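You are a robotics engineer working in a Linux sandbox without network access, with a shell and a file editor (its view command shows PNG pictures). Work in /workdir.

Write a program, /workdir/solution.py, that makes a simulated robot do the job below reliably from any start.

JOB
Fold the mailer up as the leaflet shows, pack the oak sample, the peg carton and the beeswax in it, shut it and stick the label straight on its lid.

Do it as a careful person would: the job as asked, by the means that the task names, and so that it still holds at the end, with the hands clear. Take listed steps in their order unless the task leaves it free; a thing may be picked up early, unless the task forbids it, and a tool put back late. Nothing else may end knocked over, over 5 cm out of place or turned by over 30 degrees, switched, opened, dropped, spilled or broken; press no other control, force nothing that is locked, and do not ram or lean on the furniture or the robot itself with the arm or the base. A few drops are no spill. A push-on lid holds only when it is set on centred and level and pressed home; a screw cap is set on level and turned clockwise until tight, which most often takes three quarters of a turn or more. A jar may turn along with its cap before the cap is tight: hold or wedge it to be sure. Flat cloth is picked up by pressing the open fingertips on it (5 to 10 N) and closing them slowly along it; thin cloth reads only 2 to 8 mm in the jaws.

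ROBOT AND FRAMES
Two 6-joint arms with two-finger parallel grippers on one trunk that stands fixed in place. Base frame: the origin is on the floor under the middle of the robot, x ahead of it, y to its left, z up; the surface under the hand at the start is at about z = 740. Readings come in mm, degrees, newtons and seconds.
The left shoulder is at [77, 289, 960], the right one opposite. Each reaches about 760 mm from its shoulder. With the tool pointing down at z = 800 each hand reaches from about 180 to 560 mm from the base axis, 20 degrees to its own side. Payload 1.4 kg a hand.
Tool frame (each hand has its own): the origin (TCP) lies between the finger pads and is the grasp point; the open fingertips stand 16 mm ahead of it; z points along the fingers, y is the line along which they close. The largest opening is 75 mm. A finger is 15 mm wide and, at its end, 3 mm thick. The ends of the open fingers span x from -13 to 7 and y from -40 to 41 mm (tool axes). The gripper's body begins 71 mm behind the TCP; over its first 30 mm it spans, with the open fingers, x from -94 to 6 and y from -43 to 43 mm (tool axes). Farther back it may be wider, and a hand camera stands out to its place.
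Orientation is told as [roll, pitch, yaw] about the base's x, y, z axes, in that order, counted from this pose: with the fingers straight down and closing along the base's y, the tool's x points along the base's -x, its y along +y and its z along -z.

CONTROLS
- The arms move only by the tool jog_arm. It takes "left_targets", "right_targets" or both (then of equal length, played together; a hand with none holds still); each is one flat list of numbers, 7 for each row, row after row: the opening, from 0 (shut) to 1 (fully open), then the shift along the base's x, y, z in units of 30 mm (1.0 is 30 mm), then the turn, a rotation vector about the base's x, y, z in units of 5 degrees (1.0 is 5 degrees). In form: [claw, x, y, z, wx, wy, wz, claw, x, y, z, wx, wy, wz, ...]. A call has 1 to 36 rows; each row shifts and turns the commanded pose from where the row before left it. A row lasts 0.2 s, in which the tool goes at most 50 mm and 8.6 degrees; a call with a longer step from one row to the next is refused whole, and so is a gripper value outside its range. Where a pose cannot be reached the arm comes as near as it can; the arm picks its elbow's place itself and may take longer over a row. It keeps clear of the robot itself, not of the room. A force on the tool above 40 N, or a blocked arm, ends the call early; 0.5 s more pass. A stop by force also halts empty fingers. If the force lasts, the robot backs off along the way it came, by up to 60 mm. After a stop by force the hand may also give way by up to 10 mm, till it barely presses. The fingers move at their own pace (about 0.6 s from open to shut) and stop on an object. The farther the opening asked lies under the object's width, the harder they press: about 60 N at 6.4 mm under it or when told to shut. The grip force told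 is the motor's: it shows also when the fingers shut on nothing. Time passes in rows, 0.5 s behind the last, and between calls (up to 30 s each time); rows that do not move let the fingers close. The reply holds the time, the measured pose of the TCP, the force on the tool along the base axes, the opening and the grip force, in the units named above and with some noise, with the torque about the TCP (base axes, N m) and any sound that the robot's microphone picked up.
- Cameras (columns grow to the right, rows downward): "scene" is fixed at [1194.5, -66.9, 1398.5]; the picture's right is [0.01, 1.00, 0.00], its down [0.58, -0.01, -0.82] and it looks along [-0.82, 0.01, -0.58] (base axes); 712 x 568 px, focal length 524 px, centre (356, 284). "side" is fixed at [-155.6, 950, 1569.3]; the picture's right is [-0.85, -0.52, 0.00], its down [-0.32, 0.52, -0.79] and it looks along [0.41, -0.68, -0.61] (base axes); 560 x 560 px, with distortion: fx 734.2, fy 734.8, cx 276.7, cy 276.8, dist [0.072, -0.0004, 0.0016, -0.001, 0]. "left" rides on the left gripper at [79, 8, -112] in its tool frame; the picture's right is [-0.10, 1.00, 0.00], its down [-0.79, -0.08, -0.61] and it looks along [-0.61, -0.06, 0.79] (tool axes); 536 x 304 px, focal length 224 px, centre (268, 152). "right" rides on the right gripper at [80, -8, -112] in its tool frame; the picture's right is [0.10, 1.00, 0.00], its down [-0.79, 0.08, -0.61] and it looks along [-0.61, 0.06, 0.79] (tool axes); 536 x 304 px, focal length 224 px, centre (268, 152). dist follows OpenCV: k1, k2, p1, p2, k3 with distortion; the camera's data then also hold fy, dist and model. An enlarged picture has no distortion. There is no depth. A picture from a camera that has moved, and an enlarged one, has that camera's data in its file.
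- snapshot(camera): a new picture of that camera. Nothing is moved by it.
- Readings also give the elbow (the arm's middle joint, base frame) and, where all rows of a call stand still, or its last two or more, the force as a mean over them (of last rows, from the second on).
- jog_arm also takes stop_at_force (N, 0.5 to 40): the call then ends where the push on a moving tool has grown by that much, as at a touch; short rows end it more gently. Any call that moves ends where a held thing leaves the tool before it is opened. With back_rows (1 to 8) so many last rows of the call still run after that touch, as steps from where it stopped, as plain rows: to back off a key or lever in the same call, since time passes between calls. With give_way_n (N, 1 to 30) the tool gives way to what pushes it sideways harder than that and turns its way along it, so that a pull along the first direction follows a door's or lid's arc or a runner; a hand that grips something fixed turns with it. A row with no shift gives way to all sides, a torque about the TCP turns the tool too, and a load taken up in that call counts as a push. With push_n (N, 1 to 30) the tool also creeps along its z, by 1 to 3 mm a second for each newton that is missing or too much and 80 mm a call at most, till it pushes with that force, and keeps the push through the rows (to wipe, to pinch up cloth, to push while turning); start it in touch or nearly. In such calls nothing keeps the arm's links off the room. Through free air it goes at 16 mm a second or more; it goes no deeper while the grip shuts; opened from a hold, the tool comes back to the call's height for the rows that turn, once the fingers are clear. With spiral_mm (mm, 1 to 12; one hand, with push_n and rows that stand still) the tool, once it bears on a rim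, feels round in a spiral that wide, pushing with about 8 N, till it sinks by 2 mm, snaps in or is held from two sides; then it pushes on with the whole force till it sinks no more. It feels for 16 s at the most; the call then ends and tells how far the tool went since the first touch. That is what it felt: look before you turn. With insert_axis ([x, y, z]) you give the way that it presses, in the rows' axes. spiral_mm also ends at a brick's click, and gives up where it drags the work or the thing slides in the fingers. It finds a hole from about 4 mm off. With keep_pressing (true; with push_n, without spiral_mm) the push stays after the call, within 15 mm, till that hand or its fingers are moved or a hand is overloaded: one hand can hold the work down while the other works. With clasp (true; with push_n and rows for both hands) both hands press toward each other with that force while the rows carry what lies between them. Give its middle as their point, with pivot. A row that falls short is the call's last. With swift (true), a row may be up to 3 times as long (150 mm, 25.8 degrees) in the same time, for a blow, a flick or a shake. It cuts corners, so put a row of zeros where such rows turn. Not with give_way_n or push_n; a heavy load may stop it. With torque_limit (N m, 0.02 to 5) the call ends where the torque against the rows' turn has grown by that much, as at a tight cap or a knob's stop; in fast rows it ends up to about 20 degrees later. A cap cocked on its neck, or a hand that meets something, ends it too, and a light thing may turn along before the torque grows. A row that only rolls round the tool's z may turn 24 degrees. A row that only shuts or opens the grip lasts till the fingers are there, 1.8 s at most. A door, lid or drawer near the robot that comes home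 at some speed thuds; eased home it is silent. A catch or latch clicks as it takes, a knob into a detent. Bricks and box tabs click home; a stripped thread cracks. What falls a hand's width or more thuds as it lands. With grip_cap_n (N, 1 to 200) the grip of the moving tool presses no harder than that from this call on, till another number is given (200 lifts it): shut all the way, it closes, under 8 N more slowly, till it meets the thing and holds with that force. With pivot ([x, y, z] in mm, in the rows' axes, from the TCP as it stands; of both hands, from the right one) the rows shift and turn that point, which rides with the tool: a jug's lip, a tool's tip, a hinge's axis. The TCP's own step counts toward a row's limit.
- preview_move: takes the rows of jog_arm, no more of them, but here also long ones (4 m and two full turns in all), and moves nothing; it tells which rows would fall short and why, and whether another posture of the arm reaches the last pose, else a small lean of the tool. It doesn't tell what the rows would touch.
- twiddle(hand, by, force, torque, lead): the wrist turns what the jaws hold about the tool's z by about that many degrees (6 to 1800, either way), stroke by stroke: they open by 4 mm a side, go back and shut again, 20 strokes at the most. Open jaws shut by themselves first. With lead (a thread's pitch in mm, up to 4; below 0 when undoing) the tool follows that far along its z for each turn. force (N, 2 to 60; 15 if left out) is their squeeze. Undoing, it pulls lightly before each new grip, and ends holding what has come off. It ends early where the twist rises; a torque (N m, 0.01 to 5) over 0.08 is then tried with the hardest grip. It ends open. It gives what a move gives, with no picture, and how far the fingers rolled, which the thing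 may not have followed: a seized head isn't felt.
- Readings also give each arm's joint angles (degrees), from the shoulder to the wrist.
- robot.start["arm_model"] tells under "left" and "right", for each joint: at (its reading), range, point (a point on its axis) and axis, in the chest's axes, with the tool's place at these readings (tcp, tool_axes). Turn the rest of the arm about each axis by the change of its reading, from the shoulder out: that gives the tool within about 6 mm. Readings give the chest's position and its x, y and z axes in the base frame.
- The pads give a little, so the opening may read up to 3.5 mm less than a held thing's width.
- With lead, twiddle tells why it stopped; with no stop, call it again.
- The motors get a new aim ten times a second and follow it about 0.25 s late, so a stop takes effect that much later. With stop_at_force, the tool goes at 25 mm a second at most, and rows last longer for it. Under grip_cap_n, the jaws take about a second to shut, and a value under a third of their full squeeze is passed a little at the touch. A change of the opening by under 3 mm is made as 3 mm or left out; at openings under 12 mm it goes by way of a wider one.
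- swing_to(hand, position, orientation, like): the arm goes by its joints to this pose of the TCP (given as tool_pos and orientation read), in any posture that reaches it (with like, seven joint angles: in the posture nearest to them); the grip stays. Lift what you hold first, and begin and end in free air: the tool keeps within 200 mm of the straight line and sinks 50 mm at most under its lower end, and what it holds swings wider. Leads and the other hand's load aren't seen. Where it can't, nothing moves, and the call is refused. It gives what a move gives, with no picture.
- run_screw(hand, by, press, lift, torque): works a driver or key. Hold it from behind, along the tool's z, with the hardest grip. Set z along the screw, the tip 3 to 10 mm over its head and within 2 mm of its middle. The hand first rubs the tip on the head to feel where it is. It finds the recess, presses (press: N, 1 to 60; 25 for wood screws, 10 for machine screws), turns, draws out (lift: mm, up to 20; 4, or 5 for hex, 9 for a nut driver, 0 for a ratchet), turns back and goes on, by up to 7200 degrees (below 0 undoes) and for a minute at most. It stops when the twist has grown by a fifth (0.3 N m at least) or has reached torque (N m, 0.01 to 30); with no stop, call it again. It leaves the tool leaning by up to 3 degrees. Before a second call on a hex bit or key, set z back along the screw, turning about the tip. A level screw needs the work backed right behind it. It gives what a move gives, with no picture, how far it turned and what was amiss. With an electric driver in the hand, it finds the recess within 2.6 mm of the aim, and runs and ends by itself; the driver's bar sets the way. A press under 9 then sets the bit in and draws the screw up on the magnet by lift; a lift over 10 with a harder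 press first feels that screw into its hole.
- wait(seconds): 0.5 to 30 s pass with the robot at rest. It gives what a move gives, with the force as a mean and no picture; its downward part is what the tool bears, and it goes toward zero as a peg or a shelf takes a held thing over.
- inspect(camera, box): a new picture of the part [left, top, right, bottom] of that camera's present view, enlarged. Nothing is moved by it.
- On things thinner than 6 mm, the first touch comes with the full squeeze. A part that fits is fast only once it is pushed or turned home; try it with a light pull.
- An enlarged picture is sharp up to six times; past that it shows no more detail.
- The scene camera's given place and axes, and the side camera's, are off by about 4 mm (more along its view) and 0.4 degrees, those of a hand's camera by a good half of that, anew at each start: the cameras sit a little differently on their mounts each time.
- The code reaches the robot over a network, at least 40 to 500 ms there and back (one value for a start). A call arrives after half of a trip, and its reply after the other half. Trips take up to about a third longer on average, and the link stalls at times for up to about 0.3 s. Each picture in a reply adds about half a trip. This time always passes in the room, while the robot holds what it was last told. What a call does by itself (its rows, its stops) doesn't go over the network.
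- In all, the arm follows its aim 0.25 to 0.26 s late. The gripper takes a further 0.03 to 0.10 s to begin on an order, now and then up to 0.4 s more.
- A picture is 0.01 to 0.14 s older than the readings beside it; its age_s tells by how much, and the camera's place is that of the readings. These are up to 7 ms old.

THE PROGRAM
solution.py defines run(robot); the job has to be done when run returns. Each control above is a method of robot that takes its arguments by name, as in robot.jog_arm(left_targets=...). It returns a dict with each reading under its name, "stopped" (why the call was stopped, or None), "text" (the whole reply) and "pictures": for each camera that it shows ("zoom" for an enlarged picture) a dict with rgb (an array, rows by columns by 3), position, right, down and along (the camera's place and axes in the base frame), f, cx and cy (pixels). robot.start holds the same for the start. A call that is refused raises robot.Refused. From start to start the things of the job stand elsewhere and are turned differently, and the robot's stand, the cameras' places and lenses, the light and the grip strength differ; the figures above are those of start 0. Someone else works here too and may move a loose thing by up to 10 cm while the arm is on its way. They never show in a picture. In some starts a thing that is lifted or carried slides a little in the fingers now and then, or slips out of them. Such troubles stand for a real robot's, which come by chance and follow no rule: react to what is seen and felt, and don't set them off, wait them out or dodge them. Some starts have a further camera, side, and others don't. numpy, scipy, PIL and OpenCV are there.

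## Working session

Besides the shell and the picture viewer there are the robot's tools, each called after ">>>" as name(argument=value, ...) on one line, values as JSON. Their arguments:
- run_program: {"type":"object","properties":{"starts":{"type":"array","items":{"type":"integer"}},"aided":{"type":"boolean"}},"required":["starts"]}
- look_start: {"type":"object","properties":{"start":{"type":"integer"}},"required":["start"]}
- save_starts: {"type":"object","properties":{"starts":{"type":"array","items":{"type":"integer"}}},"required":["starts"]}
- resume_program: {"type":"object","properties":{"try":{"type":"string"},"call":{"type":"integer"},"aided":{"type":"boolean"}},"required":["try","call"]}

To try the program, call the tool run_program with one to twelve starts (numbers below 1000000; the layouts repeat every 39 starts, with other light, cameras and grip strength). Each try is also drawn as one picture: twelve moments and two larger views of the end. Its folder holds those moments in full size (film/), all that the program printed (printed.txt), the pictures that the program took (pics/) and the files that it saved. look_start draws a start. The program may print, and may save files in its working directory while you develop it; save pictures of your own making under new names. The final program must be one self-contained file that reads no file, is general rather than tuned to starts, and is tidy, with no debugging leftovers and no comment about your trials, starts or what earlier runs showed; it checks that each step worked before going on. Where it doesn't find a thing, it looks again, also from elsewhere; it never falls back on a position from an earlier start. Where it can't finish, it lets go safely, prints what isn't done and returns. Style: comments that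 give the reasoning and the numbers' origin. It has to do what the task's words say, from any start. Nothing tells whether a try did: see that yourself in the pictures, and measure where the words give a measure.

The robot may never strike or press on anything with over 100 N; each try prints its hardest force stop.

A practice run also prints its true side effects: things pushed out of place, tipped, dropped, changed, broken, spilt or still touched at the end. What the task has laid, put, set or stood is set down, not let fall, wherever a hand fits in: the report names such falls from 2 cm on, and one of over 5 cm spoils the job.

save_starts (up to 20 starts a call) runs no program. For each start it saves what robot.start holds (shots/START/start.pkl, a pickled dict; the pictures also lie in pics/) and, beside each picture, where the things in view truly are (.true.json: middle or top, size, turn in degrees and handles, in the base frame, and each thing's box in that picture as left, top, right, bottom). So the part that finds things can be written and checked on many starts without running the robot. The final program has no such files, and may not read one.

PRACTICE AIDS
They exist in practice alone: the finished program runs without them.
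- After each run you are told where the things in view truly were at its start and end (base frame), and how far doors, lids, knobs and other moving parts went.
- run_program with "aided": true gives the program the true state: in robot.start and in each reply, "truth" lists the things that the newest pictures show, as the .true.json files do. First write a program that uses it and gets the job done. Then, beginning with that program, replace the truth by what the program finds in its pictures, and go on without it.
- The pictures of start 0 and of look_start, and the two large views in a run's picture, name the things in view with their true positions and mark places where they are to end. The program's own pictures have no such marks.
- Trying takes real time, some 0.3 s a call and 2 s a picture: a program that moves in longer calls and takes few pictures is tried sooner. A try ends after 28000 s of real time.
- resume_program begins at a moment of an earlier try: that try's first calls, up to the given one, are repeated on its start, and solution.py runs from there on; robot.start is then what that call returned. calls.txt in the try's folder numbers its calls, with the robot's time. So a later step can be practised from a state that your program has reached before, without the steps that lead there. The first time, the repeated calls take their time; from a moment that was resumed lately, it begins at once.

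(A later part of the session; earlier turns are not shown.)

View /workdir/tmp/m.png

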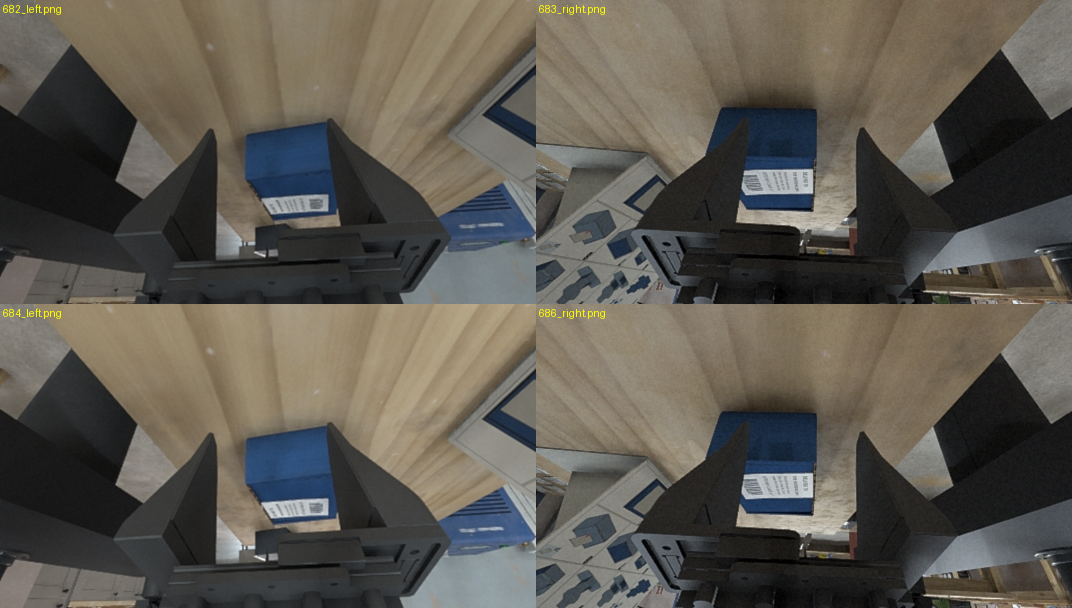

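```bash
cd /workdir; cat src/j_fold.py
```

```text
# ---------------------------------------------------------------- folding the box
# Places on the card come from the blank's outline. A hand's bearing and lean are those at which its joints stay in
# range and its wide fingers clear the card and the other hand. A crease yields to about 1.25 N mm for each mm of its
# length; over their levers, that gives the forces. Expected angles follow from the spring-back, 0.55 (bend - 8).

TOWARD = {"back": 1, "front": -1}
# A point on the cut edge of each panel that has to come up off the table.
EDGES = {"back ear": (144, 88), "front ear": (144, -88), "outer": (235.3, 0)}
# `done` tells whether a step has worked; after a mishap, the creases may be anywhere in `ranges`.
Step = namedtuple("Step", "what action done ranges")


def wall_ranges(back, front):
    """The walls may be anywhere from these angles on; the lid is still straight, or it has been bent back."""
    states = [(angle, lid) for angle in steps(back, 95, 3) for lid in (0, -32)]
    return {("back", "lid"): np.array(states), "front": (front, 95)}


WALLS = wall_ranges(35, 40)


def roll_ranges(hand):
    """A side flap is still straight, or it has been rolled and has sprung back more or less."""
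    states = [(angle, 0, 0) for angle in range(0, 61, 5)] + [(angle,) * 3 for angle in range(30, 91, 5)]
    return {(f"{hand} outer", f"{hand} top", f"{hand} inner"): np.array(states)}


class Folder(Pusher):
    def past(self, crease, least):
        return self.angle(crease) > least

    def locked(self, hand):
        """Whether tabs have clicked since this side was curled."""
        return self.clicks > self.curled.get(hand, np.inf)

    def pad(self, hand, crease, angle, overlap, along=0.0, across=0.0):
        """The outer finger's pad on the cut edge of an ear or side flap; from 35 degrees on it slips behind it."""
        frame = self.panel(hand, "right " + crease, {"right " + crease: angle})
        lean = np.interp(angle, (10, 60), (18 if crease == "outer" else 8, 27))
        overlap = np.interp(angle, (35, 70), (overlap, 10))
        return hooked(frame, EDGES[crease], -X, -90, (lean, 0), (0, -16, 16.3), overlap, along, across, 32)

    def take_edge(self, hand, ear):
        """Brings the pad to bear on the edge, as low as the table lets it. Returns the crease's angle, and how far
        the pad reaches under the edge. 3.5 N give it enough friction; at twice that it would pop over at once."""
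        rest = self.angle(f"{hand} {ear}")
        overlap = np.clip(apply(self.panel(hand, "right " + ear), (*EDGES[ear], 0))[2], 0, 10)
        on = self.pad(hand, ear, rest, overlap)
        clear, down = on.moved(shift(overlap / 2 - 0.5)).but(40), -3 * Z * (overlap < 10)
        self.move(hand, clear.moved(shift(z=5)), speed=80, within=1)
        self.press(hand, clear.but(force=down), speed=30, rest=1)
        self.press(hand, on.but(force=down / 3 - 3.5 * X), speed=30, rest=1); self.show("edge", hand)
        return rest, overlap

    def fold_ear(self, hand, ear):
        """Folds an ear flat on its wall, from where it springs back upright. The pad's friction lifts a flat edge only
        till it pops over, at some 20 degrees; but the crease then keeps it a few mm up, and the pad gets a better hold.
        The other hand holds the floor down in line with the push, or the blank would turn about it."""
        name = f"{hand} {ear}"
        self.hold(OTHER[hand], *(((70, 37), 0, (30, -2)) if ear == "back ear" else ((76, -39), 0, (33, 2))))
        over = self.pad(hand, ear, 0, 0).but(40).moved(shift(4, 0, 25))
        self.move(hand, over.moved(shift(z=85)))
        for tries in range(8):
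            self.move(hand, over)
            self.survey({name: (0, 100)}, 1, [hand])
            rest, overlap = self.take_edge(hand, ear)
            top = 174 if overlap > 2.8 else 26 + 3 * tries
            path = [self.pad(hand, ear, a, overlap, np.interp(a, (30, 75), (3.5, 0)), 1.2)
                    for a in steps(rest, top, 10)[1:]]
            self.press(hand, *path[:2], speed=50)
            self.press(hand, *path[2:], *[self.pad(hand, ear, top, 10, 0, 4)] * (top > 90), speed=70, rest=1); self.show("top", hand)
            if top < 90:
                self.move(hand, path[-1].but(40, NOTHING).moved(shift(14, 0, 5)))
                self.world.expect(name, rest + 3, 4)
                continue
            back = [self.pad(hand, ear, a, 10) for a in steps(top, 82, 25)]
            self.press(hand, *back, back[-1].moved(shift(15)), speed=170)
            self.move(hand, over.moved(shift(25, 0, 60)))
            # From here the crossbar may hide a front ear, so it is checked from the side.
            self.park(hand)
            self.world.expect(name, 93, 4)
            self.survey({name: (0, 100)}, 1, [hand])
            if self.angle(name) > 80:
                return self.let_go(OTHER[hand])
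            self.move(hand, over.moved(shift(z=85)))
        raise Hindered(f"the {name} did not come up")

    def crease_flap(self, hand):
        """A side flap is too stiff for the pad's friction. The other hand lifts the blank by the ear next to it, so
        that the pad gets well under the flap's edge, and sets it down again."""
        other, ear = OTHER[hand], self.angle(f"{hand} front ear")

        def holding(angle, height=0.0, force=0.0):
            corner = apply(hinge("left front ear", angle), (-133, -100, CARD / 2))
            jaws = aim(corner, -90, (angle - 90, 0), 0, -force * Z, (0, 0, 10))
            # The blank tips about its far corner, the line from the wing to the tuck flap, 377 mm from the ear.
            return jaws.moved(spin(unit((-71, 84, 0)), np.degrees(height / 377), (141, 214, 0)))

        self.stand_by(hand)
        self.pinch(other, holding(104).moved(shift(0.8 * (ear - 104))), 200)
        self.press(other, holding(112), holding(112, 40, -1), speed=80, rest=1); self.show("lifted", other)
        on = self.pad(hand, "outer", 17, 13).moved(shift(5))
        self.move(hand, on.but(44).moved(shift(6, 0, 50)), on.but(44).moved(shift(6)), within=2)
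        self.press(hand, on.but(force=-3 * X), speed=40, rest=1); self.show("edge", hand)
        self.play({other: self.placed(other, [holding(112), holding(112, 0, 8)]),
                   hand: self.placed(hand, [self.pad(hand, "outer", 22, 13, 3, 1.2)])}, 50, 1); self.show("down", hand, other)
        up = [self.pad(hand, "outer", a, 13, np.interp(a, (30, 75), (3, 0)), 1.2) for a in steps(22, 60, 10)[1:]]
        self.press(hand, *up, speed=70, rest=1)
        self.show("top", hand, other)
        back = [self.pad(hand, "outer", a, 13) for a in steps(60, 20)]
        self.press(hand, *back, back[-1].but(44).moved(shift(8)), speed=120)
        self.stand_by(hand)
        self.press(other, holding(102, 0, 4), speed=100)
        self.unpinch(other)
        self.park(hand)
        self.world.expect(f"{hand} outer", 24, 4)
        self.survey({f"{hand} outer": (0, 40), f"{hand} front ear": (80, 105)}, 8)

    def pinching(self, wall, angle, lean, width=0.0, press=0.0, turn=0.0):
        """The jaws round the corner of an ear; they push toward the wall's crease (`press`) and round it (`turn`)."""
        s = TOWARD[wall]
        point = apply(hinge(wall, angle), (88.5, s * 106, 44.5))
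        radius = unit((point - (0, s * 59, CARD / 2)) * (0, 1, 1))
        return aim(point, -90, (0, lean), width, turn * np.cross(s * X, radius) - press * radius, (0, 0, 10))

    def raise_front(self, hand):
        """Sets the front wall upright by its ear. The lid leaves no room to turn the hand with it, so the ear turns
        between jaws that barely press."""
        rest = self.angle("front")

        def pinching(angle):
            turn = np.interp(angle, (rest - 10, 10 + 1.8 * rest), (0, 5.5))
            return self.pinching("front", angle, np.interp(angle, (rest, 91), (-24, -12)), 0, 0, turn)

        self.pinch(hand, pinching(rest), 4)
        self.press(hand, *[pinching(a) for a in steps(rest, 95, 10)], speed=60); self.show("front", hand)
        self.press(hand, pinching(95), rest=3, grip_cap_n=200)
        self.press(hand, pinching(95).but(force=4 * Y - 12 * Z), rest=1); self.show("up", hand)
        self.world.expect("front", 90, 3)

    def stroke(self, hand, wall, last, lean):
        """Turns a wall on to `last` degrees by a firm grip on its ear, taken with the given lean, and keeps hold of it.
        The hand turns with the wall and presses down beside the crease, so that the blank needs no other hold. The
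        wrist follows for only some 35 degrees, so the hands take turns."""
        first, s = self.angle(wall), TOWARD[wall]

        def turned(angle, force, torque=300.0):
            tool = self.pinching(wall, first, lean).moved(hinge(wall, angle - first)).tool
            return Aim(tool, 0, -force * Z, apply(inverse(tool), (88.5, s * (59 - torque / force), 0)))

        self.pinch(hand, self.pinching(wall, first, lean), 200)
        if self.arms[OTHER[hand]].aim.width == 0:
            self.press(hand, turned(first, 4, 150), speed=60)
            self.unpinch(OTHER[hand])
        self.press(hand, *[turned(a, np.interp(a, (30, 90), (4, 10))) for a in steps(first, last, 8)[1:]], rest=1)
        self.show(f"{wall} {last}", hand)
        self.world.expect(wall, last - 1, 2)
        self.survey({wall: (last - 15, last + 5)}, 8)

    def crease_front(self):
        """Takes the front wall upright once, so that it rests half way up and one hand can raise it later."""
        if self.angle("front") < 20:
            self.stroke("right", "front", 33, -5)
        self.stroke("left", "front", 70, -16)
        self.stroke("right", "front", 94, -20)
        self.unpinch("right")
        self.world.expect("front", 45, 4)
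        self.survey({"front": (20, 70)}, 6)

    def bend_lid_back(self, hand):
        """A straight lid would stand in the hands' way once the back wall is upright; so it is bent outward."""
        def pushing(angle, force):
            frame = self.panel(hand, "lid", {"lid": angle})
            return touch(apply(frame, (68, 215, CARD)), -frame[:3, 2], -34, (16, -26), 0, -force * frame[:3, 2])

        near = pushing(0, 0).moved(shift(y=-20))
        self.move(hand, near.moved(shift(60, -30, 20)), near)
        self.press(hand, *[pushing(a, 2) for a in steps(0, -66)], speed=80, rest=1); self.show("bent", hand, OTHER[hand])
        self.press(hand, *[pushing(a, 0) for a in steps(-66, -15)], near, near.moved(shift(60, -30, 0)), speed=170)
        self.park(hand)
        self.world.expect("lid", -32, 4)
        self.survey({"lid": (-50, 5), "back": (50, 70)}, 6)

    def astride(self, tilt, force=0.0, height=66.7, swing=0.0, share=0.0):
        """The open fingers on the top edges of both ears, or with a tilt on the back one alone; the front one bears a
        `share` of the force. They bear only 5 mm within the floor's edge and push inward a little, lest the blank tip;
        an ear yields to 3.7 N."""
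        level = aim((86.5, 0, height), 0, (20, 0), 68, at=(-0.7, 0, 16.3))
        tilted = level.moved(spin(Z, swing, (86.5, 36.5, 0)) @ spin(-X, tilt, (0, 36.5, height)))
        return Aim(tilted.tool, 68, -force * (Z + X / 11.5), (-0.7, 73 * share - 36.5, 16.3))

    def close_walls(self, hand):
        """The other hand takes over the back wall and then the front wall, so that this one is free for the roll."""
        # A wall that is short of upright takes the fingertip along as it comes up.
        other, down = OTHER[hand], self.astride(9).moved(hinge("back", np.clip(self.angle("back") - 91, -10, 0)))
        self.move(other, down.moved(shift(20, -10, 50)), down.moved(shift(z=8)), within=1.5)
        self.press(other, down, self.astride(9, 16), speed=40, rest=1); self.show("landed", other)
        self.unpinch(hand); self.show("alone", other)
        self.survey(WALLS, 4)
        # The fingertip may slip off either side of the ear's edge.
        for swing in (0, 3, -3):
            self.require(self.angle("back") > 80, "the back wall has slipped")
            self.press(other, self.astride(9, 16, swing=swing), speed=30)
            self.raise_front(hand)
            path = [self.astride(0, 16 + 13 * share, swing=swing, share=share) for share in np.linspace(0, 0.46, 4)]
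            self.press(other, *path, speed=30, rest=1); self.show("both", other)
            self.unpinch(hand); self.show("alone", other)
            if self.square_walls(other, path[-1]):
                return
        raise Hindered("the front wall did not stay up")

    def square_walls(self, hand, hold):
        """The roll only goes in between walls at 85 to 90.5 degrees: lower, their ears rise into its way, and against
        their stops they lean in by 2. So the fingers draw them to the stops by friction, and then give 7.5 mm back."""
        # Under 60 mm, a finger that slides on its ear gets on the cut corner.
        self.press(hand, hold.but(63), rest=1); self.show("closed", hand)
        hold = hold.but(70.5)
        for _ in range(4):
            # Where the ears have yielded to one side, so much less is pushed that way.
            aside = self.lag(hand)[0]
            hold = hold.but(force=hold.force - np.clip(0.25 * aside, -1.5, 1.5) * (abs(aside) > 3) * X)
            self.press(hand, hold, rest=1); self.show("spread", hand)
            self.survey(WALLS, 4)
            back, front = min(self.angle("back"), 90), self.angle("front")
            if min(back, front) < 78 or 87.7 < front < 90.1 and back > 86:
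                break
            # A degree of a wall is 1.15 mm at its top, and takes about 0.4 N along the ears.
            excess = 1.15 * (177 - back - front)
            hold = hold.but(hold.width - excess * (excess > 3), hold.force - 0.4 * np.clip(front - back, -4, 4) * Y)
        return min(back, front) > 83

    def rolled(self, hand, outer, top, inner):
        return self.panel(hand, "right inner", {"right outer": outer, "right top": top, "right inner": inner})

    def curl(self, hand):
        """Takes a side flap up and over the ears with the back of the inner finger, which ends inside the box."""
        def pushing(outer, top, inner, force):
            frame = self.rolled(hand, outer, top, inner)
            lean = blend(outer + top + inner - 90, (0, 66, 90, 180), (24, 20, 20, 0), (-6, -18, -18, -8))
            point = apply(frame, (np.interp(inner, (0, 90), (221, 211)), -19, 0))
            width = OPEN if top < 90 else (np.interp(inner, (60, 90), (101, 96)) - point[0]) / cos(lean[0])
            return touch(point, frame[:3, 2], -90, lean, width, force * frame[:3, 2], 1)

        def lifting(outer, force):
            width = np.interp(outer, (45, 90), (10, OPEN))
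            return hooked(self.rolled(hand, outer, 0, 0), (235.3, -12), -X, -90, (24, -6), (0, width / 2 + 4.5, 16.3),
                          14, force * np.interp(outer, (40, 75), (1.5, 0)), force, width)

        rest, bent = self.angle(f"{hand} outer"), self.angle(f"{hand} top") + self.angle(f"{hand} inner") - 90
        if bent < -50:
            near = lifting(rest, 0).moved(shift(8))
            self.move(hand, near.moved(shift(10, 0, 40)), near, within=2)
            self.press(hand, *[lifting(a, np.interp(a, (rest, 85), (0.5, 1.3))) for a in steps(rest, 90)], speed=70); self.show("upright", hand)
            self.check_hold(OTHER[hand])
            self.press(hand, *[pushing(90, a, 0, 2.5) for a in steps(15, 90)], speed=70); self.show("level", hand)
        else:
            # A roll that has sprung open would land on the ears, unless the outer finger first sets its wall upright.
            astride = pushing(90, 90, 0, 0).moved(shift(-4, 0, 6))
            path = [astride.but(force=-3 * X).moved(hinge("right outer", a - 90)) for a in steps(rest - 8, 90, 8)]
            near = path[0].but(force=NOTHING)
            self.move(hand, near.drawn_back(50).moved(shift(z=40)), near.drawn_back(50), near, within=2)
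            self.press(hand, *path); self.show("upright again", hand)
        self.press(hand, *[pushing(90, 90, a, 3) for a in steps(0, 45, 10)[1:]]); self.show("45", hand)
        self.press(hand, *[pushing(90, 90, a, np.interp(a, (45, 80), (3, 0))) for a in steps(45, 72, 10)[1:]]); self.show("72", hand)

    def squeeze_side(self, hand):
        """Shuts the jaws on the outer and inner wall, and then draws the inner one down till its tabs are in their
        slots. Both walls with the ears between them are 10 mm thick. Returns how far the mailer may have moved."""
        def jaws(lean, height=31, down=3):
            return aim((88.5, -19, height), -90, (lean, -8), 0, -down * Z)

        # The tabs scrape on the floor. Rolling the squeezing hand outward lifts the inner wall by the 2 mm they need.
        slid = 3
        for lean, grip in ((0, 18), (13, 25), (13, 200), (0, 200), (13, 200), (0, 200)):
            self.press(hand, jaws(lean), rest=5, grip_cap_n=grip); self.show(f"pinched {lean}", hand)
            slid = max(slid, 2 * abs(self.lag(hand)[0]))
            if self.arms[hand].width < 11 or slid > 20:
                break
        if 6 < self.arms[hand].width < 11:
            # The jaws make no small changes, so the light, sliding grip is reached by way of the hardest.
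            self.press(hand, jaws(0), rest=2, grip_cap_n=200)
            self.press(hand, jaws(0), rest=3, grip_cap_n=8)
            self.press(hand, jaws(-5, 26, 18), speed=25, rest=2); self.show("drawn down", hand)
            if not self.locked(hand):
                self.rock(OTHER[hand])
        self.press(hand, jaws(0, 22, 0), speed=100, rest=1)
        self.press(hand, jaws(0, 22, 0).but(32), rest=3, grip_cap_n=200); self.show("opened", hand)
        self.move(hand, aim((89.7, -19, 35), -90, (0, -8), 32), aim((89.7, -34, 114), -90, (0, -8), 32))
        return slid

    def rock(self, hand):
        """The hand that holds the walls sways them, which frees a roll that has caught on the corner of one."""
        hold = self.own(hand)
        sways = [hold.but(force=hold.force + push * Y) for push in (-2.5, -2.5, 2.5, 2.5, 0)]
        self.press(hand, *sways, speed=15, rest=1); self.show("rocked", hand, OTHER[hand])

    def roll_side(self, hand):
        """Each of the two tabs clicks as it takes. Till then only friction holds the roll, and it may spring open."""
        (creases,) = roll_ranges(hand)
        for _ in range(4):
            if self.angle(creases[0]) < 80:
                self.curled[hand] = self.clicks
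                self.curl(hand)
            else:
                self.move(hand, *[aim((89.7, -19, z), -90, (0, -8), 32) for z in (110, 31)], within=2)
            slid = self.squeeze_side(hand)
            for crease in creases:
                self.world.expect(crease, 90, 0.5)
            self.survey(() if self.locked(hand) else roll_ranges(hand), slid, [hand])
            if self.angle(creases[0]) > 80:
                # A push on the wall's top, 72 mm up, sends the tabs home.
                down = aim((87, 0, 72), -90, (0, -8), 0)
                self.move(hand, down.moved(shift(z=25)), down.moved(shift(z=7)), within=1.5)
                self.press(hand, down.but(force=-13 * Z), speed=30, rest=2); self.show("home", hand)
                if not self.locked(hand):
                    self.rock(OTHER[hand])
                self.press(hand, down, speed=100)
                if self.locked(hand):
                    for crease in creases:
                        self.world.expect(crease, 90, 0.5)
                    return self.park(hand)
                self.move(hand, down.moved(shift(10, -20, 50)).but(OPEN))
                self.survey(roll_ranges(hand), 8, [hand])
            self.check_hold(OTHER[hand])
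        raise Hindered(f"the {hand} tabs did not click home")

    def hold_side(self, hand, on, force):
        """Presses on the top of a side, which is only 10 mm wide. After a slip, the next try is 2 mm off that edge."""
        on = on.moved(shift(self.offsets[hand]))
        self.move(hand, on.moved(shift(10, 0, 42)), on.moved(shift(z=8)), within=1.5)
        self.press(hand, on, on.but(force=force), rest=1); self.show("steady", hand)
        u, _, z = self.lag(hand)
        self.offsets[hand] -= 2 * np.sign(u) * (z < -15)
        self.check_hold(hand)

    def check_hold(self, hand):
        """Fingertips that press with 20 N sink by 30 mm once nothing bears them."""
        self.require(self.lag(hand)[2] > -15, "the fingertips have slipped off the wall")

    def raise_walls(self):
        """Raises the back and front walls, and locks them with the right side's roll."""
        if self.past("back", 75) and self.past("front", 75):
            # An unlocked roll keeps them nearly upright by its friction.
            self.hold_side("left", self.astride(0, share=0.46), (-2, 0, -22))
        else:
            if self.angle("back") < 20:
                self.stroke("right", "back", 32, -6)
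            self.stroke("left", "back", 63, -6)
            if self.angle("lid") > -22:
                self.bend_lid_back("right")
            self.stroke("right", "back", 94, -6)
            self.close_walls("right")
        self.roll_side("right")
        self.let_go("left")
        self.survey()

    def roll_left(self):
        # The wall's top is right over the floor's edge; only a push toward the middle keeps the box from tipping.
        self.hold_side("right", self.astride(0, height=73, share=0.46), (-6, 0, -22))
        self.roll_side("left")
        self.let_go("right")
        self.survey()

    def drag(self, goal):
        """Takes the mailer to a lie by an upright ear or a rolled side wall, or by the front wall once the lid hangs
        over the sides. Of the handles that are in reach all the way, the stiffest is taken."""
        changes, choices = [lying(lie) @ inverse(self.world.floor()) for lie in self.clear_way(goal)], []
        for hand in HANDS:
            if self.locked("left") and self.past("lid", -18):
                handles = [(aim((45, -59, 44), 0, (15, -10)), CARD)]
            elif self.angle(f"{hand} inner") > 80:
                handles = [(aim((89.7, -19, 45), -90, (0, -8)), 12)]
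            else:
                handles = [(self.pinching(wall, self.angle(wall), -5 - 0.3 * self.angle(wall)), CARD)
                           for wall in TOWARD if self.angle(f"{hand} {wall} ear") > 80]
            for handle, thickness in handles:
                tool = self.placed(hand, [handle])[0].tool
                margin = self.hand_margins(hand, np.array([np.eye(4), *changes]) @ tool, self.room.feeder(), 34).min()
                choices.append((min(margin, 1) + thickness / 50 + min(margin, 3) / 100, hand, handle, thickness))
        _, hand, handle, thickness = max(choices, key=lambda choice: choice[0])
        self.stand_by(OTHER[hand])
        self.pinch(hand, handle, 200 if thickness == CARD else 25, thickness)
        self.insist(hand, [self.arms[hand].aim.moved(change).but(force=-1 * Z) for change in changes], speed=60); self.show("dragged", hand)
        self.world.reset(self.world.at["mailer"], goal, (3, 3, 1.5))
        self.unpinch(hand)
        self.park(*HANDS)
        self.survey((), 20)

    def bend(self, what, action, crease, least, ranges):
        """A step that is done when a crease rests past `least` degrees."""
        return Step(what, action, partial(self.past, crease, least), ranges)

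    def ear_steps(self):
        """The left back ear comes last: like the walls after it, it needs the blank near the robot."""
        ears = ("right", "back ear"), ("right", "front ear"), ("left", "front ear"), ("left", "back ear")
        return [self.bend(f"fold the {hand} {ear}", partial(self.fold_ear, hand, ear), f"{hand} {ear}", 80,
                          {f"{hand} {ear}": (0, 100)}) for hand, ear in ears]

    def box_steps(self):
        return [*(self.bend(f"crease the {hand} flap", partial(self.crease_flap, hand), f"{hand} outer", 14,
                            {f"{hand} outer": (0, 40)}) for hand in ("right", "left")),
                self.bend("crease the front wall", self.crease_front, "front", 38, {"front": (0, 70)}),
                Step("raise the walls and roll the right side", self.raise_walls, partial(self.locked, "right"),
                     {**wall_ranges(0, 20), **roll_ranges("right")}),
                Step("roll the left side", self.roll_left, partial(self.locked, "left"), roll_ranges("left"))]
```

```bash
cd /workdir; cat src/n_job.py src/x_run.py src/e_work.py
```

```text
# ---------------------------------------------------------------- the job

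def area(points):
    """The part of the table's grid that points cover."""
    covered = np.zeros(TABLE_GRID.shape, np.uint8)
    covered[cells(flat(points))] = 1
    return cv2.morphologyEx(covered, cv2.MORPH_CLOSE, np.ones((8, 8))) > 0


class Packer(Labeller):
    """The job itself. The arms' reach is tight, so the mailer is brought to where a rehearsal finds most room."""

    def cost(self, parts, lie):
        return sum(shortfall(self.scripts[part].margins(self.world, self.room, *lie)).sum() for part in parts)

    def best_lie(self, *parts):
        """Where the mailer has to lie for these parts of the job, and how short of room the arms still are there."""
        def cost(lie):
            return self.cost(parts, lie) + 1e-6 * np.sum(((lie - MIDDLE_LIE) * (3, 1, 4)) ** 2)

        tried = sorted((np.array([x, y, yaw]) for x in (340, 370, 400, 455) for y in range(-150, 151, 50)
                        for yaw in (-125, -110, -95, -80)), key=cost)
        found = min((minimize(cost, lie, method="Nelder-Mead", options=dict(
            initial_simplex=lie + np.r_[[NOTHING], np.diag([15, 25, 6])], xatol=1, fatol=0.02, maxfev=60))
            for lie in tried[:3]), key=lambda result: result.fun)
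        return found.x, found.fun

    def choose_lies(self):
        """Ears and box share one lie, unless that is cramped and several give clearly more room."""
        both, cost = self.best_lie("ears", "box")
        self.lies = {"ears": both, "box": both}
        if cost > 0.6:
            names = [step.what for step in self.ear_steps() + self.box_steps()]
            lies = self.series_of_lies(names)
            if lies[0] is not lies[-1]:
                self.lies = dict(zip(names, lies))
        self.lies["lid"] = self.best_lie("lid")[0]
        self.say('lies', self.lies)

    def series_of_lies(self, names):
        """A lie for each step, from the best way to cut the steps into runs. Each move of the mailer is a risk, too;
        it counts like a margin of 0.3, and the more the longer it is."""
        plans = [(0, [self.lie()])]
        for last in range(1, len(names) + 1):
            longer = []
            for first, (cost, lies) in enumerate(plans):
                lie, more = self.best_lie(*names[first:last])
                toll = 0.8 + np.linalg.norm((lie - lies[-1]) * LIE_SCALE) / 150
                longer.append((cost + more + toll, lies + [lie] * (last - first)))
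            plans.append(min(longer, key=lambda plan: plan[0]))
        return plans[-1][1][1:]

    def busy_area(self):
        """Where the blank will be pushed along, and where card and hands will come down to the goods' height."""
        way = self.lie() + np.linspace(0.3, 1, 8)[:, None] * self.short_of(next(iter(self.lies.values())))
        parts = [apply(lying(lie), EDGE_POINT) for lie in way]
        for part, lie in self.lies.items():
            script = self.scripts[part]
            points = apply(shift(*lie[:2]) @ spin(Z, lie[2]), np.vstack([script.hands, script.card]))
            parts.append(points[points[:, 2] < TABLE + 32])
        # Beside the box, the hand needs room to take a good.
        parts.append(solid(grid(flat(self.lies["lid"]) + 45, 155, 175, 10), 0).reshape(-1, 3))
        return Plan(area(np.vstack(parts)))

    def clear_table(self):
        """Sets aside the goods that lie within 22 mm of that area, which is about what the mailer's lie may be off."""
        busy = self.busy_area()

        def room_of(good):
            return busy.distance[good.beyond(TABLE_GRID, good.place, good.yaw) < 0].min()

        for good in sorted(self.room.goods, key=room_of):
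            if room_of(good) < 22:
                self.carry(good, *self.depots(good, busy), 25)

    def settle(self, part):
        """Brings the mailer to where this part of the job can be done, unless it lies well enough. A push is good to
        about 8 mm and a drag by an upright panel to 4; each further one makes it less choosy."""
        goal = self.lies[part]
        bring, near = (self.drag, 4) if max(self.world.angles().values()) > 80 else (self.push_blank, 8)
        for tries in range(18):
            off, cost = np.linalg.norm(self.short_of(goal) * LIE_SCALE), self.cost([part], self.lie())
            if off < near + tries or off < 40 and cost < (1.25 + tries / 20) * self.cost([part], goal) + 0.2:
                return self.park(*HANDS)
            bring(goal)
        raise Hindered("the mailer could not be brought within reach")

    def packed(self, good):
        """Whether a good's middle is within the walls by about its half width."""
        return np.all(np.abs(apply(inverse(self.world.floor()), solid(good.place, TABLE))[:2]) < (65, 38))

    def pile(self, good):
        """How high the box's floor and the other goods in it reach."""
        return CARD + sum(other.size[2] for other in self.room.goods if other is not good and self.packed(other))

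    def find_again(self, good):
        """Looks for a good that has left the jaws, first in the box if that stands. In the box's shade the oak's hue
        is lost, but the first good is all that is not blue there."""
        if self.locked("left"):
            base = self.pile(good)
            looks = good.looks if base > CARD else looks_unlike_card
            inside = Thing(good.name, good.size, good.corner, looks, 0.42, base)
            inside.place = flat(self.lie())
            self.travel("left", self.placed("left", [aim((25, 0, 105 + base), 0, (14, 0), OPEN)])[0], 105)
            if self.spot(inside, self.toned([self.view("left")]), 50) and self.packed(inside):
                good.place, good.yaw, good.base = inside.place, inside.yaw, base
                return
        good.base = 0
        self.search_for(good)

    def pack(self, good):
        """The fingers only fit in the middle of the box, so the goods are stacked there."""
        self.park(*HANDS)
        self.survey()
        floor = self.world.floor()
        # At 97 mm the good clears the wall by 25; it comes from the side because the lid stands behind.
        self.carry(good, [floor @ shift(z=self.pile(good)) @ spin(Z, 180)], [0], 97, -210 * floor[:3, 0])
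        self.find_again(good)

    def recover(self, ranges):
        """Sets down what is carried, lets go of all, draws the hands back and looks at everything afresh."""
        good = self.carrying
        self.withdraw()
        for cameras in (HANDS, HANDS + tuple(self.fixed)):
            with suppress(Hindered):
                self.survey(() if "lid" in ranges else ranges, 12, cameras)
                break
        else:
            if self.angle("back") < 20:
                self.stand_by(*HANDS)
                self.find_blank([self.view(name) for name in HANDS + tuple(self.fixed)])
        if good:
            self.find_again(good)
        if "lid" in ranges:
            # The upright lid is out of the parked cameras' sight.
            with suppress(Hindered):
                self.go(**{hand: self.placed(hand, [BESIDE]) for hand in HANDS})
                self.survey(ranges, 3, HANDS + ("scene",))
            self.park(*HANDS)

    def withdraw(self):
        """Lowers a carried good till it touches, opens both hands and takes them clear."""
        good, self.carrying = self.carrying, None
        for arm in self.arms.values():
            arm.restart()
        if good and self.arms["left"].width > good.size[1] - 6:
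            held = self.arms["left"].aim
            with suppress(Hindered):
                self.push(50, 2, stop_at_force=12, left=[held.moved(shift(z=TABLE + 4 - apply(held.tool, held.at)[2]))])
            self.arms["left"].restart()
        for hand, arm in self.arms.items():
            loose = arm.aim.but(min(max(arm.width + 8, 30), OPEN))
            with suppress(Hindered):
                self.push(rest=3, grip_cap_n=200, **{hand: [loose]})
                if loose.tool[2, 3] < TABLE + 90 or loose.tool[2, 2] > -0.8:
                    self.go(speed=90, **{hand: [loose.drawn_back(60)]})
        within_reach = np.abs(self.short_of(MIDDLE_LIE) / (80, 200, 40)).max() < 1
        for hand, arm in self.arms.items():
            with suppress(Hindered, self.robot.Refused):
                (self.park if within_reach else self.stand_by)(hand)
                if arm.adrift:
                    self.anchor(hand)

    def attempt(self, what, action, done=None, ranges=(), tries=4):
        """Tries a step till it has gone through and, where there is a test for that, is done."""
        for _ in range(tries):
            try:
                action()
                return self.require(done is None or done(), "it does not show as done")
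            except (Hindered, self.robot.Refused) as trouble:
                print(f"Trying to {what}: {trouble}"); self.say('TROUBLE', what, trouble)
            self.recover(ranges)
            if done and done():
                return
        raise Hindered(f"could not {what}")

    def fold(self, part, step):
        tries = itertools.count()

        def action():
            # A step that has failed in a cramped lie gets the one that suits it best.
            if next(tries) and self.cost([step.what], self.lie()) > 0.8:
                self.lies[step.what] = self.best_lie(step.what)[0]
            # Dragging needs the front wall, which a half shut lid hides.
            if not any(map(self.holds, HANDS)) and self.angle("lid") < 25:
                self.settle(step.what if step.what in self.lies else part)
            step.action()

        self.attempt(step.what, action, step.done, step.ranges)

    def pack_surely(self, index):
        good = self.room.goods[index]
        self.attempt(f"pack the {good.name}", partial(self.pack, good), partial(self.packed, good))

    def prepare(self):
        self.explore()
        self.choose_lies()

    def stick_label(self):
        self.attempt("take the label", self.take_label)
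        # Off the feeder the label has only one try; what of it has got on the lid is still pressed down.
        with suppress(Hindered):
            self.attempt("lay the label", self.lay_label, tries=1)
        self.attempt("press the label on", self.wipe_label)
        self.check_label()

    def agenda(self):
        """What is to be done, in order."""
        self.scripts = rehearse(self)
        return [("look round", self.prepare),
                ("make room", partial(self.attempt, "make room", self.clear_table)),
                *((step.what, partial(self.fold, "ears", step)) for step in self.ear_steps()),
                *((step.what, partial(self.fold, "box", step)) for step in self.box_steps()),
                ("bring the box", partial(self.attempt, "bring the box", partial(self.settle, "lid"))),
                *((f"pack the {good.name}", partial(self.pack_surely, k)) for k, good in enumerate(the_goods())),
                *((step.what, partial(self.fold, "lid", step)) for step in self.lid_steps()),
                ("stick the label", self.stick_label)]


def run(robot):
    packer = Packer(robot)
    agenda = packer.agenda()
    for k, (_, step) in enumerate(agenda):
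        try:
            step()
        # Whatever has gone wrong, the hands must not be left gripping or pressing.
        except Exception as trouble:
            print(f"Stopped: {trouble}. Not done: {'; '.join(what for what, _ in agenda[k:])}.")
            packer.withdraw()
            return
    print("The mailer is folded, packed, shut and labelled.")


# ---------------------------------------------------------------- moving about the mailer

def hinge(crease, angle):
    """The turn about a crease of the flat blank."""
    _, at, axis, _ = PANELS[crease]
    return spin(axis, angle, at)


def steps(first, last, size=14):
    """Even steps from first to last, none longer than `size`."""
    return np.linspace(first, last, int(abs(last - first) / size) + 2)


def blend(x, knots, *rows):
    """Each row's value at x, of values told at the knots."""
    return [np.interp(x, knots, row) for row in rows]


def raised_to(hand, z):
    """An aim with its fingertips at least so high."""
    return hand.moved(shift(z=max(z - apply(hand.tool, hand.at)[2], 0)))


# A right fit finds 35 to 80 % of the edges (the arms hide the rest), a wrong one under 15 %.
FITS = 0.27
# Beside the mailer and 30 mm above its walls, with the camera leant so that it shows the whole box.
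PARKED = aim((200, -10, 100), 0, (20, 0), OPEN)


class Worker(Rig):
    """Moves about the mailer. All are told in its frame, as for the right hand; the left mirrors them. Ways through
    the air keep 105 mm over the table, where they clear the upright walls and the 75 mm of the label feeder."""

    def require(self, holds, complaint):
        if not holds:
            raise Hindered(complaint)

    def placed(self, hand, aims):
        """The moves' aims in the base frame."""
        return [(a.mirrored() if hand == "left" else a).moved(self.world.floor()) for a in aims]

    def own(self, hand):
        """The hand's last aim, as the moves tell it."""
        last = self.arms[hand].aim.moved(inverse(self.world.floor()))
        return last.mirrored() if hand == "left" else last

    def lag(self, hand):
        """How far the hand is from its last aim, as the moves tell it."""
        arm = self.arms[hand]
        lag = self.world.floor()[:3, :3].T @ (apply(arm.tool(), arm.aim.at) - apply(arm.aim.tool, arm.aim.at))
        return lag * (-SIDE[hand], 1, 1)

    def angle(self, crease):
        return self.world.angles()[crease]

    def panel(self, hand, name, changed=()):
        """A panel's frame as the hand's moves tell it, with some creases at other angles than now."""
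        angles = {crease.replace(hand, "right") if hand in crease else crease.replace("right", "left"): angle
                  for crease, angle in self.world.angles().items()}
        return panel_frames(np.eye(4), {**angles, **dict(changed)})[name]

    def move(self, hand, *aims, **options):
        self.go(**options, **{hand: self.placed(hand, aims)})

    def press(self, hand, *aims, speed=50, rest=0, **options):
        return self.play({hand: self.placed(hand, aims)}, speed, rest, **options)

    def insist(self, hand, path, lacking=NOTHING, speed=45):
        """Follows a path under a load that is only roughly known. What the hand lacks at the end is added to the
        command, up to 15 mm, and returned."""
        arm = self.arms[hand]
        for _ in range(3):
            self.play({hand: [one.moved(shift(*lacking)) for one in path]}, speed, 1)
            path = path[-1:]
            miss = apply(path[0].tool, path[0].at) - apply(arm.tool(), path[0].at)
            if np.linalg.norm(miss) < 3:
                break
            lacking = np.clip(lacking + 0.8 * miss, -15, 15)
        return lacking

    def route(self, hand, goal, height):
        """A way with the fingertips at least so high. It is straight in the joints, which keeps them in range. The
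        jaws only open at its end, lest a finger hook the card that it has just left."""
        arm = self.arms[hand]
        ends = [raised_to(end, TABLE + height) for end in (arm.aim.but(force=NOTHING), goal)]
        first, last = postures(hand, poses_of(ends))[0]
        path = ends[:1]
        for share in np.linspace(0, 1, int(np.abs(last - first).max() / 25) + 2)[1:-1]:
            path.append(Aim(arm.chain.forward(first + (last - first) * share)[0], min(arm.aim.width, goal.width)))
            tool = path[-1].tool
            tool[2, 3] = ends[0].toward(ends[1], share).tool[2, 3]
            while off_body(hand_points(tool[None], OPEN)[0]).min() < 20:
                tool[0, 3] += 8
        return path + [ends[1], goal]

    def travel(self, hand, goal, height, **options):
        self.go(**{hand: self.route(hand, goal, height)}, **options)

    def park(self, *hands):
        """A turn of over 110 degrees has to follow the joints, lest the wrist take the wrong way round."""
        paths = {}
        for hand in hands:
            now, (goal,) = self.arms[hand].aim.but(force=NOTHING), self.placed(hand, [PARKED])
            change = between(now.tool, goal.tool)
            if np.linalg.norm(change[3:]) > 110:
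                paths[hand] = self.route(hand, goal, 105)
            elif np.abs(change).max() > 4 or now.width < OPEN:
                paths[hand] = [raised_to(now, TABLE + 105), goal]
        if paths:
            self.go(**paths)
        for hand in hands:
            if self.arms[hand].adrift:
                self.anchor(hand)

    def survey(self, ranges=(), slid=3, cameras=HANDS):
        """Looks how the mailer lies. `ranges` tell between which angles the creases that were worked on may be,
        or, for several creases together, list their angles."""
        self.reckon([self.view(name) for name in cameras], dict(ranges), slid)

    def reckon(self, views, ranges, slid):
        """Fits the views. The mailer is first sought within `slid` mm of its last place, then ever farther: someone
        may have moved it by 100 mm, or a hand by more. A large move is noted, but ends the step."""
        world, tries = self.world, []
        before = world.x.copy(), world.P.copy()
        creases = [([world.index(key)], steps(*span, 2.5)[:, None]) if isinstance(key, str) else
                   ([world.index(crease) for crease in key], span) for key, span in ranges.items()]
        for reach in sorted({slid, max(slid, 25), 60, 120, 220}):
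            world.x, world.P = before[0].copy(), before[1].copy()
            for view in views:
                world.place(view)
            lies = [([index], world.x[index] + np.linspace(-span, span, 15 if reach < 40 else 29)[:, None])
                    for index, span in zip(world.at["mailer"], (reach, reach, reach / 2)) if reach > 5]
            world.search(views, lies + creases)
            for index, _ in creases:
                world.reset(index, world.x[index], 4)
            world.loosen(min(reach, 20), min(reach, 20) / 3)
            good, sought = world.fit(views)
            tries.append((good / max(sought, 60), world.x, world.P))
            if tries[-1][0] > FITS:
                break
        share, x, P = max(tries, key=lambda tried: tried[0])
        world.x, world.P = (x, P) if share > FITS / 2 else before
        self.require(share > FITS / 2, "the mailer does not look as it should")
        self.require(abs(flat((x - before[0])[world.at["mailer"]])) < slid + 30, "the mailer has been moved")

    def holds(self, hand):
        return self.arms[hand].aim.force.any()

    def hold(self, hand, spot, camera, lean, width=0, force=22):
        """Presses the mailer on the table with the fingertips, hard enough that it neither slides nor turns."""
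        down = touch((*spot, CARD), -Z, camera, lean, width)
        self.move(hand, down.moved(shift(z=105)), down.moved(shift(z=6)))
        self.press(hand, down, down.but(force=-force * Z), speed=70)

    def let_go(self, hand):
        self.press(hand, self.own(hand).but(force=NOTHING), speed=100)
        self.park(hand)

    def pinch(self, hand, around, grip, thickness=CARD):
        """Comes down round upright card with 15 mm to spare on each side, and shuts the jaws with the force `grip`."""
        around = around.but(34, NOTHING)
        self.move(hand, around.moved(shift(0, -20, 70)), around, within=2)
        self.press(hand, around.but(0), rest=9, grip_cap_n=grip); self.show("pinched", hand)
        self.check_pinch(hand, thickness)

    def check_pinch(self, hand, thickness=CARD):
        """On a single card the jaws read 2 to 3 mm, on nothing 0."""
        self.require(0.8 < self.arms[hand].width < thickness + 3, "the card is not in the jaws")

    def unpinch(self, hand):
        """Takes the force off first, lest the hand jump; then leaves along the card's plane and parks."""
        loose = self.own(hand).but(force=NOTHING)
        self.press(hand, loose, speed=100)
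        self.press(hand, loose.but(30), rest=2, grip_cap_n=200)
        tip = apply(loose.tool, (0, 0, 16))
        away = max(np.degrees(np.arcsin(-loose.tool[1, 2])), 0)
        out = np.array([0, -30, 40]) - (0, -30, 40) @ loose.tool[:3, 1] * loose.tool[:3, 1]
        self.move(hand, loose.but(30).moved(shift(*out) @ spin(X, away, tip)))
        self.park(hand)
```

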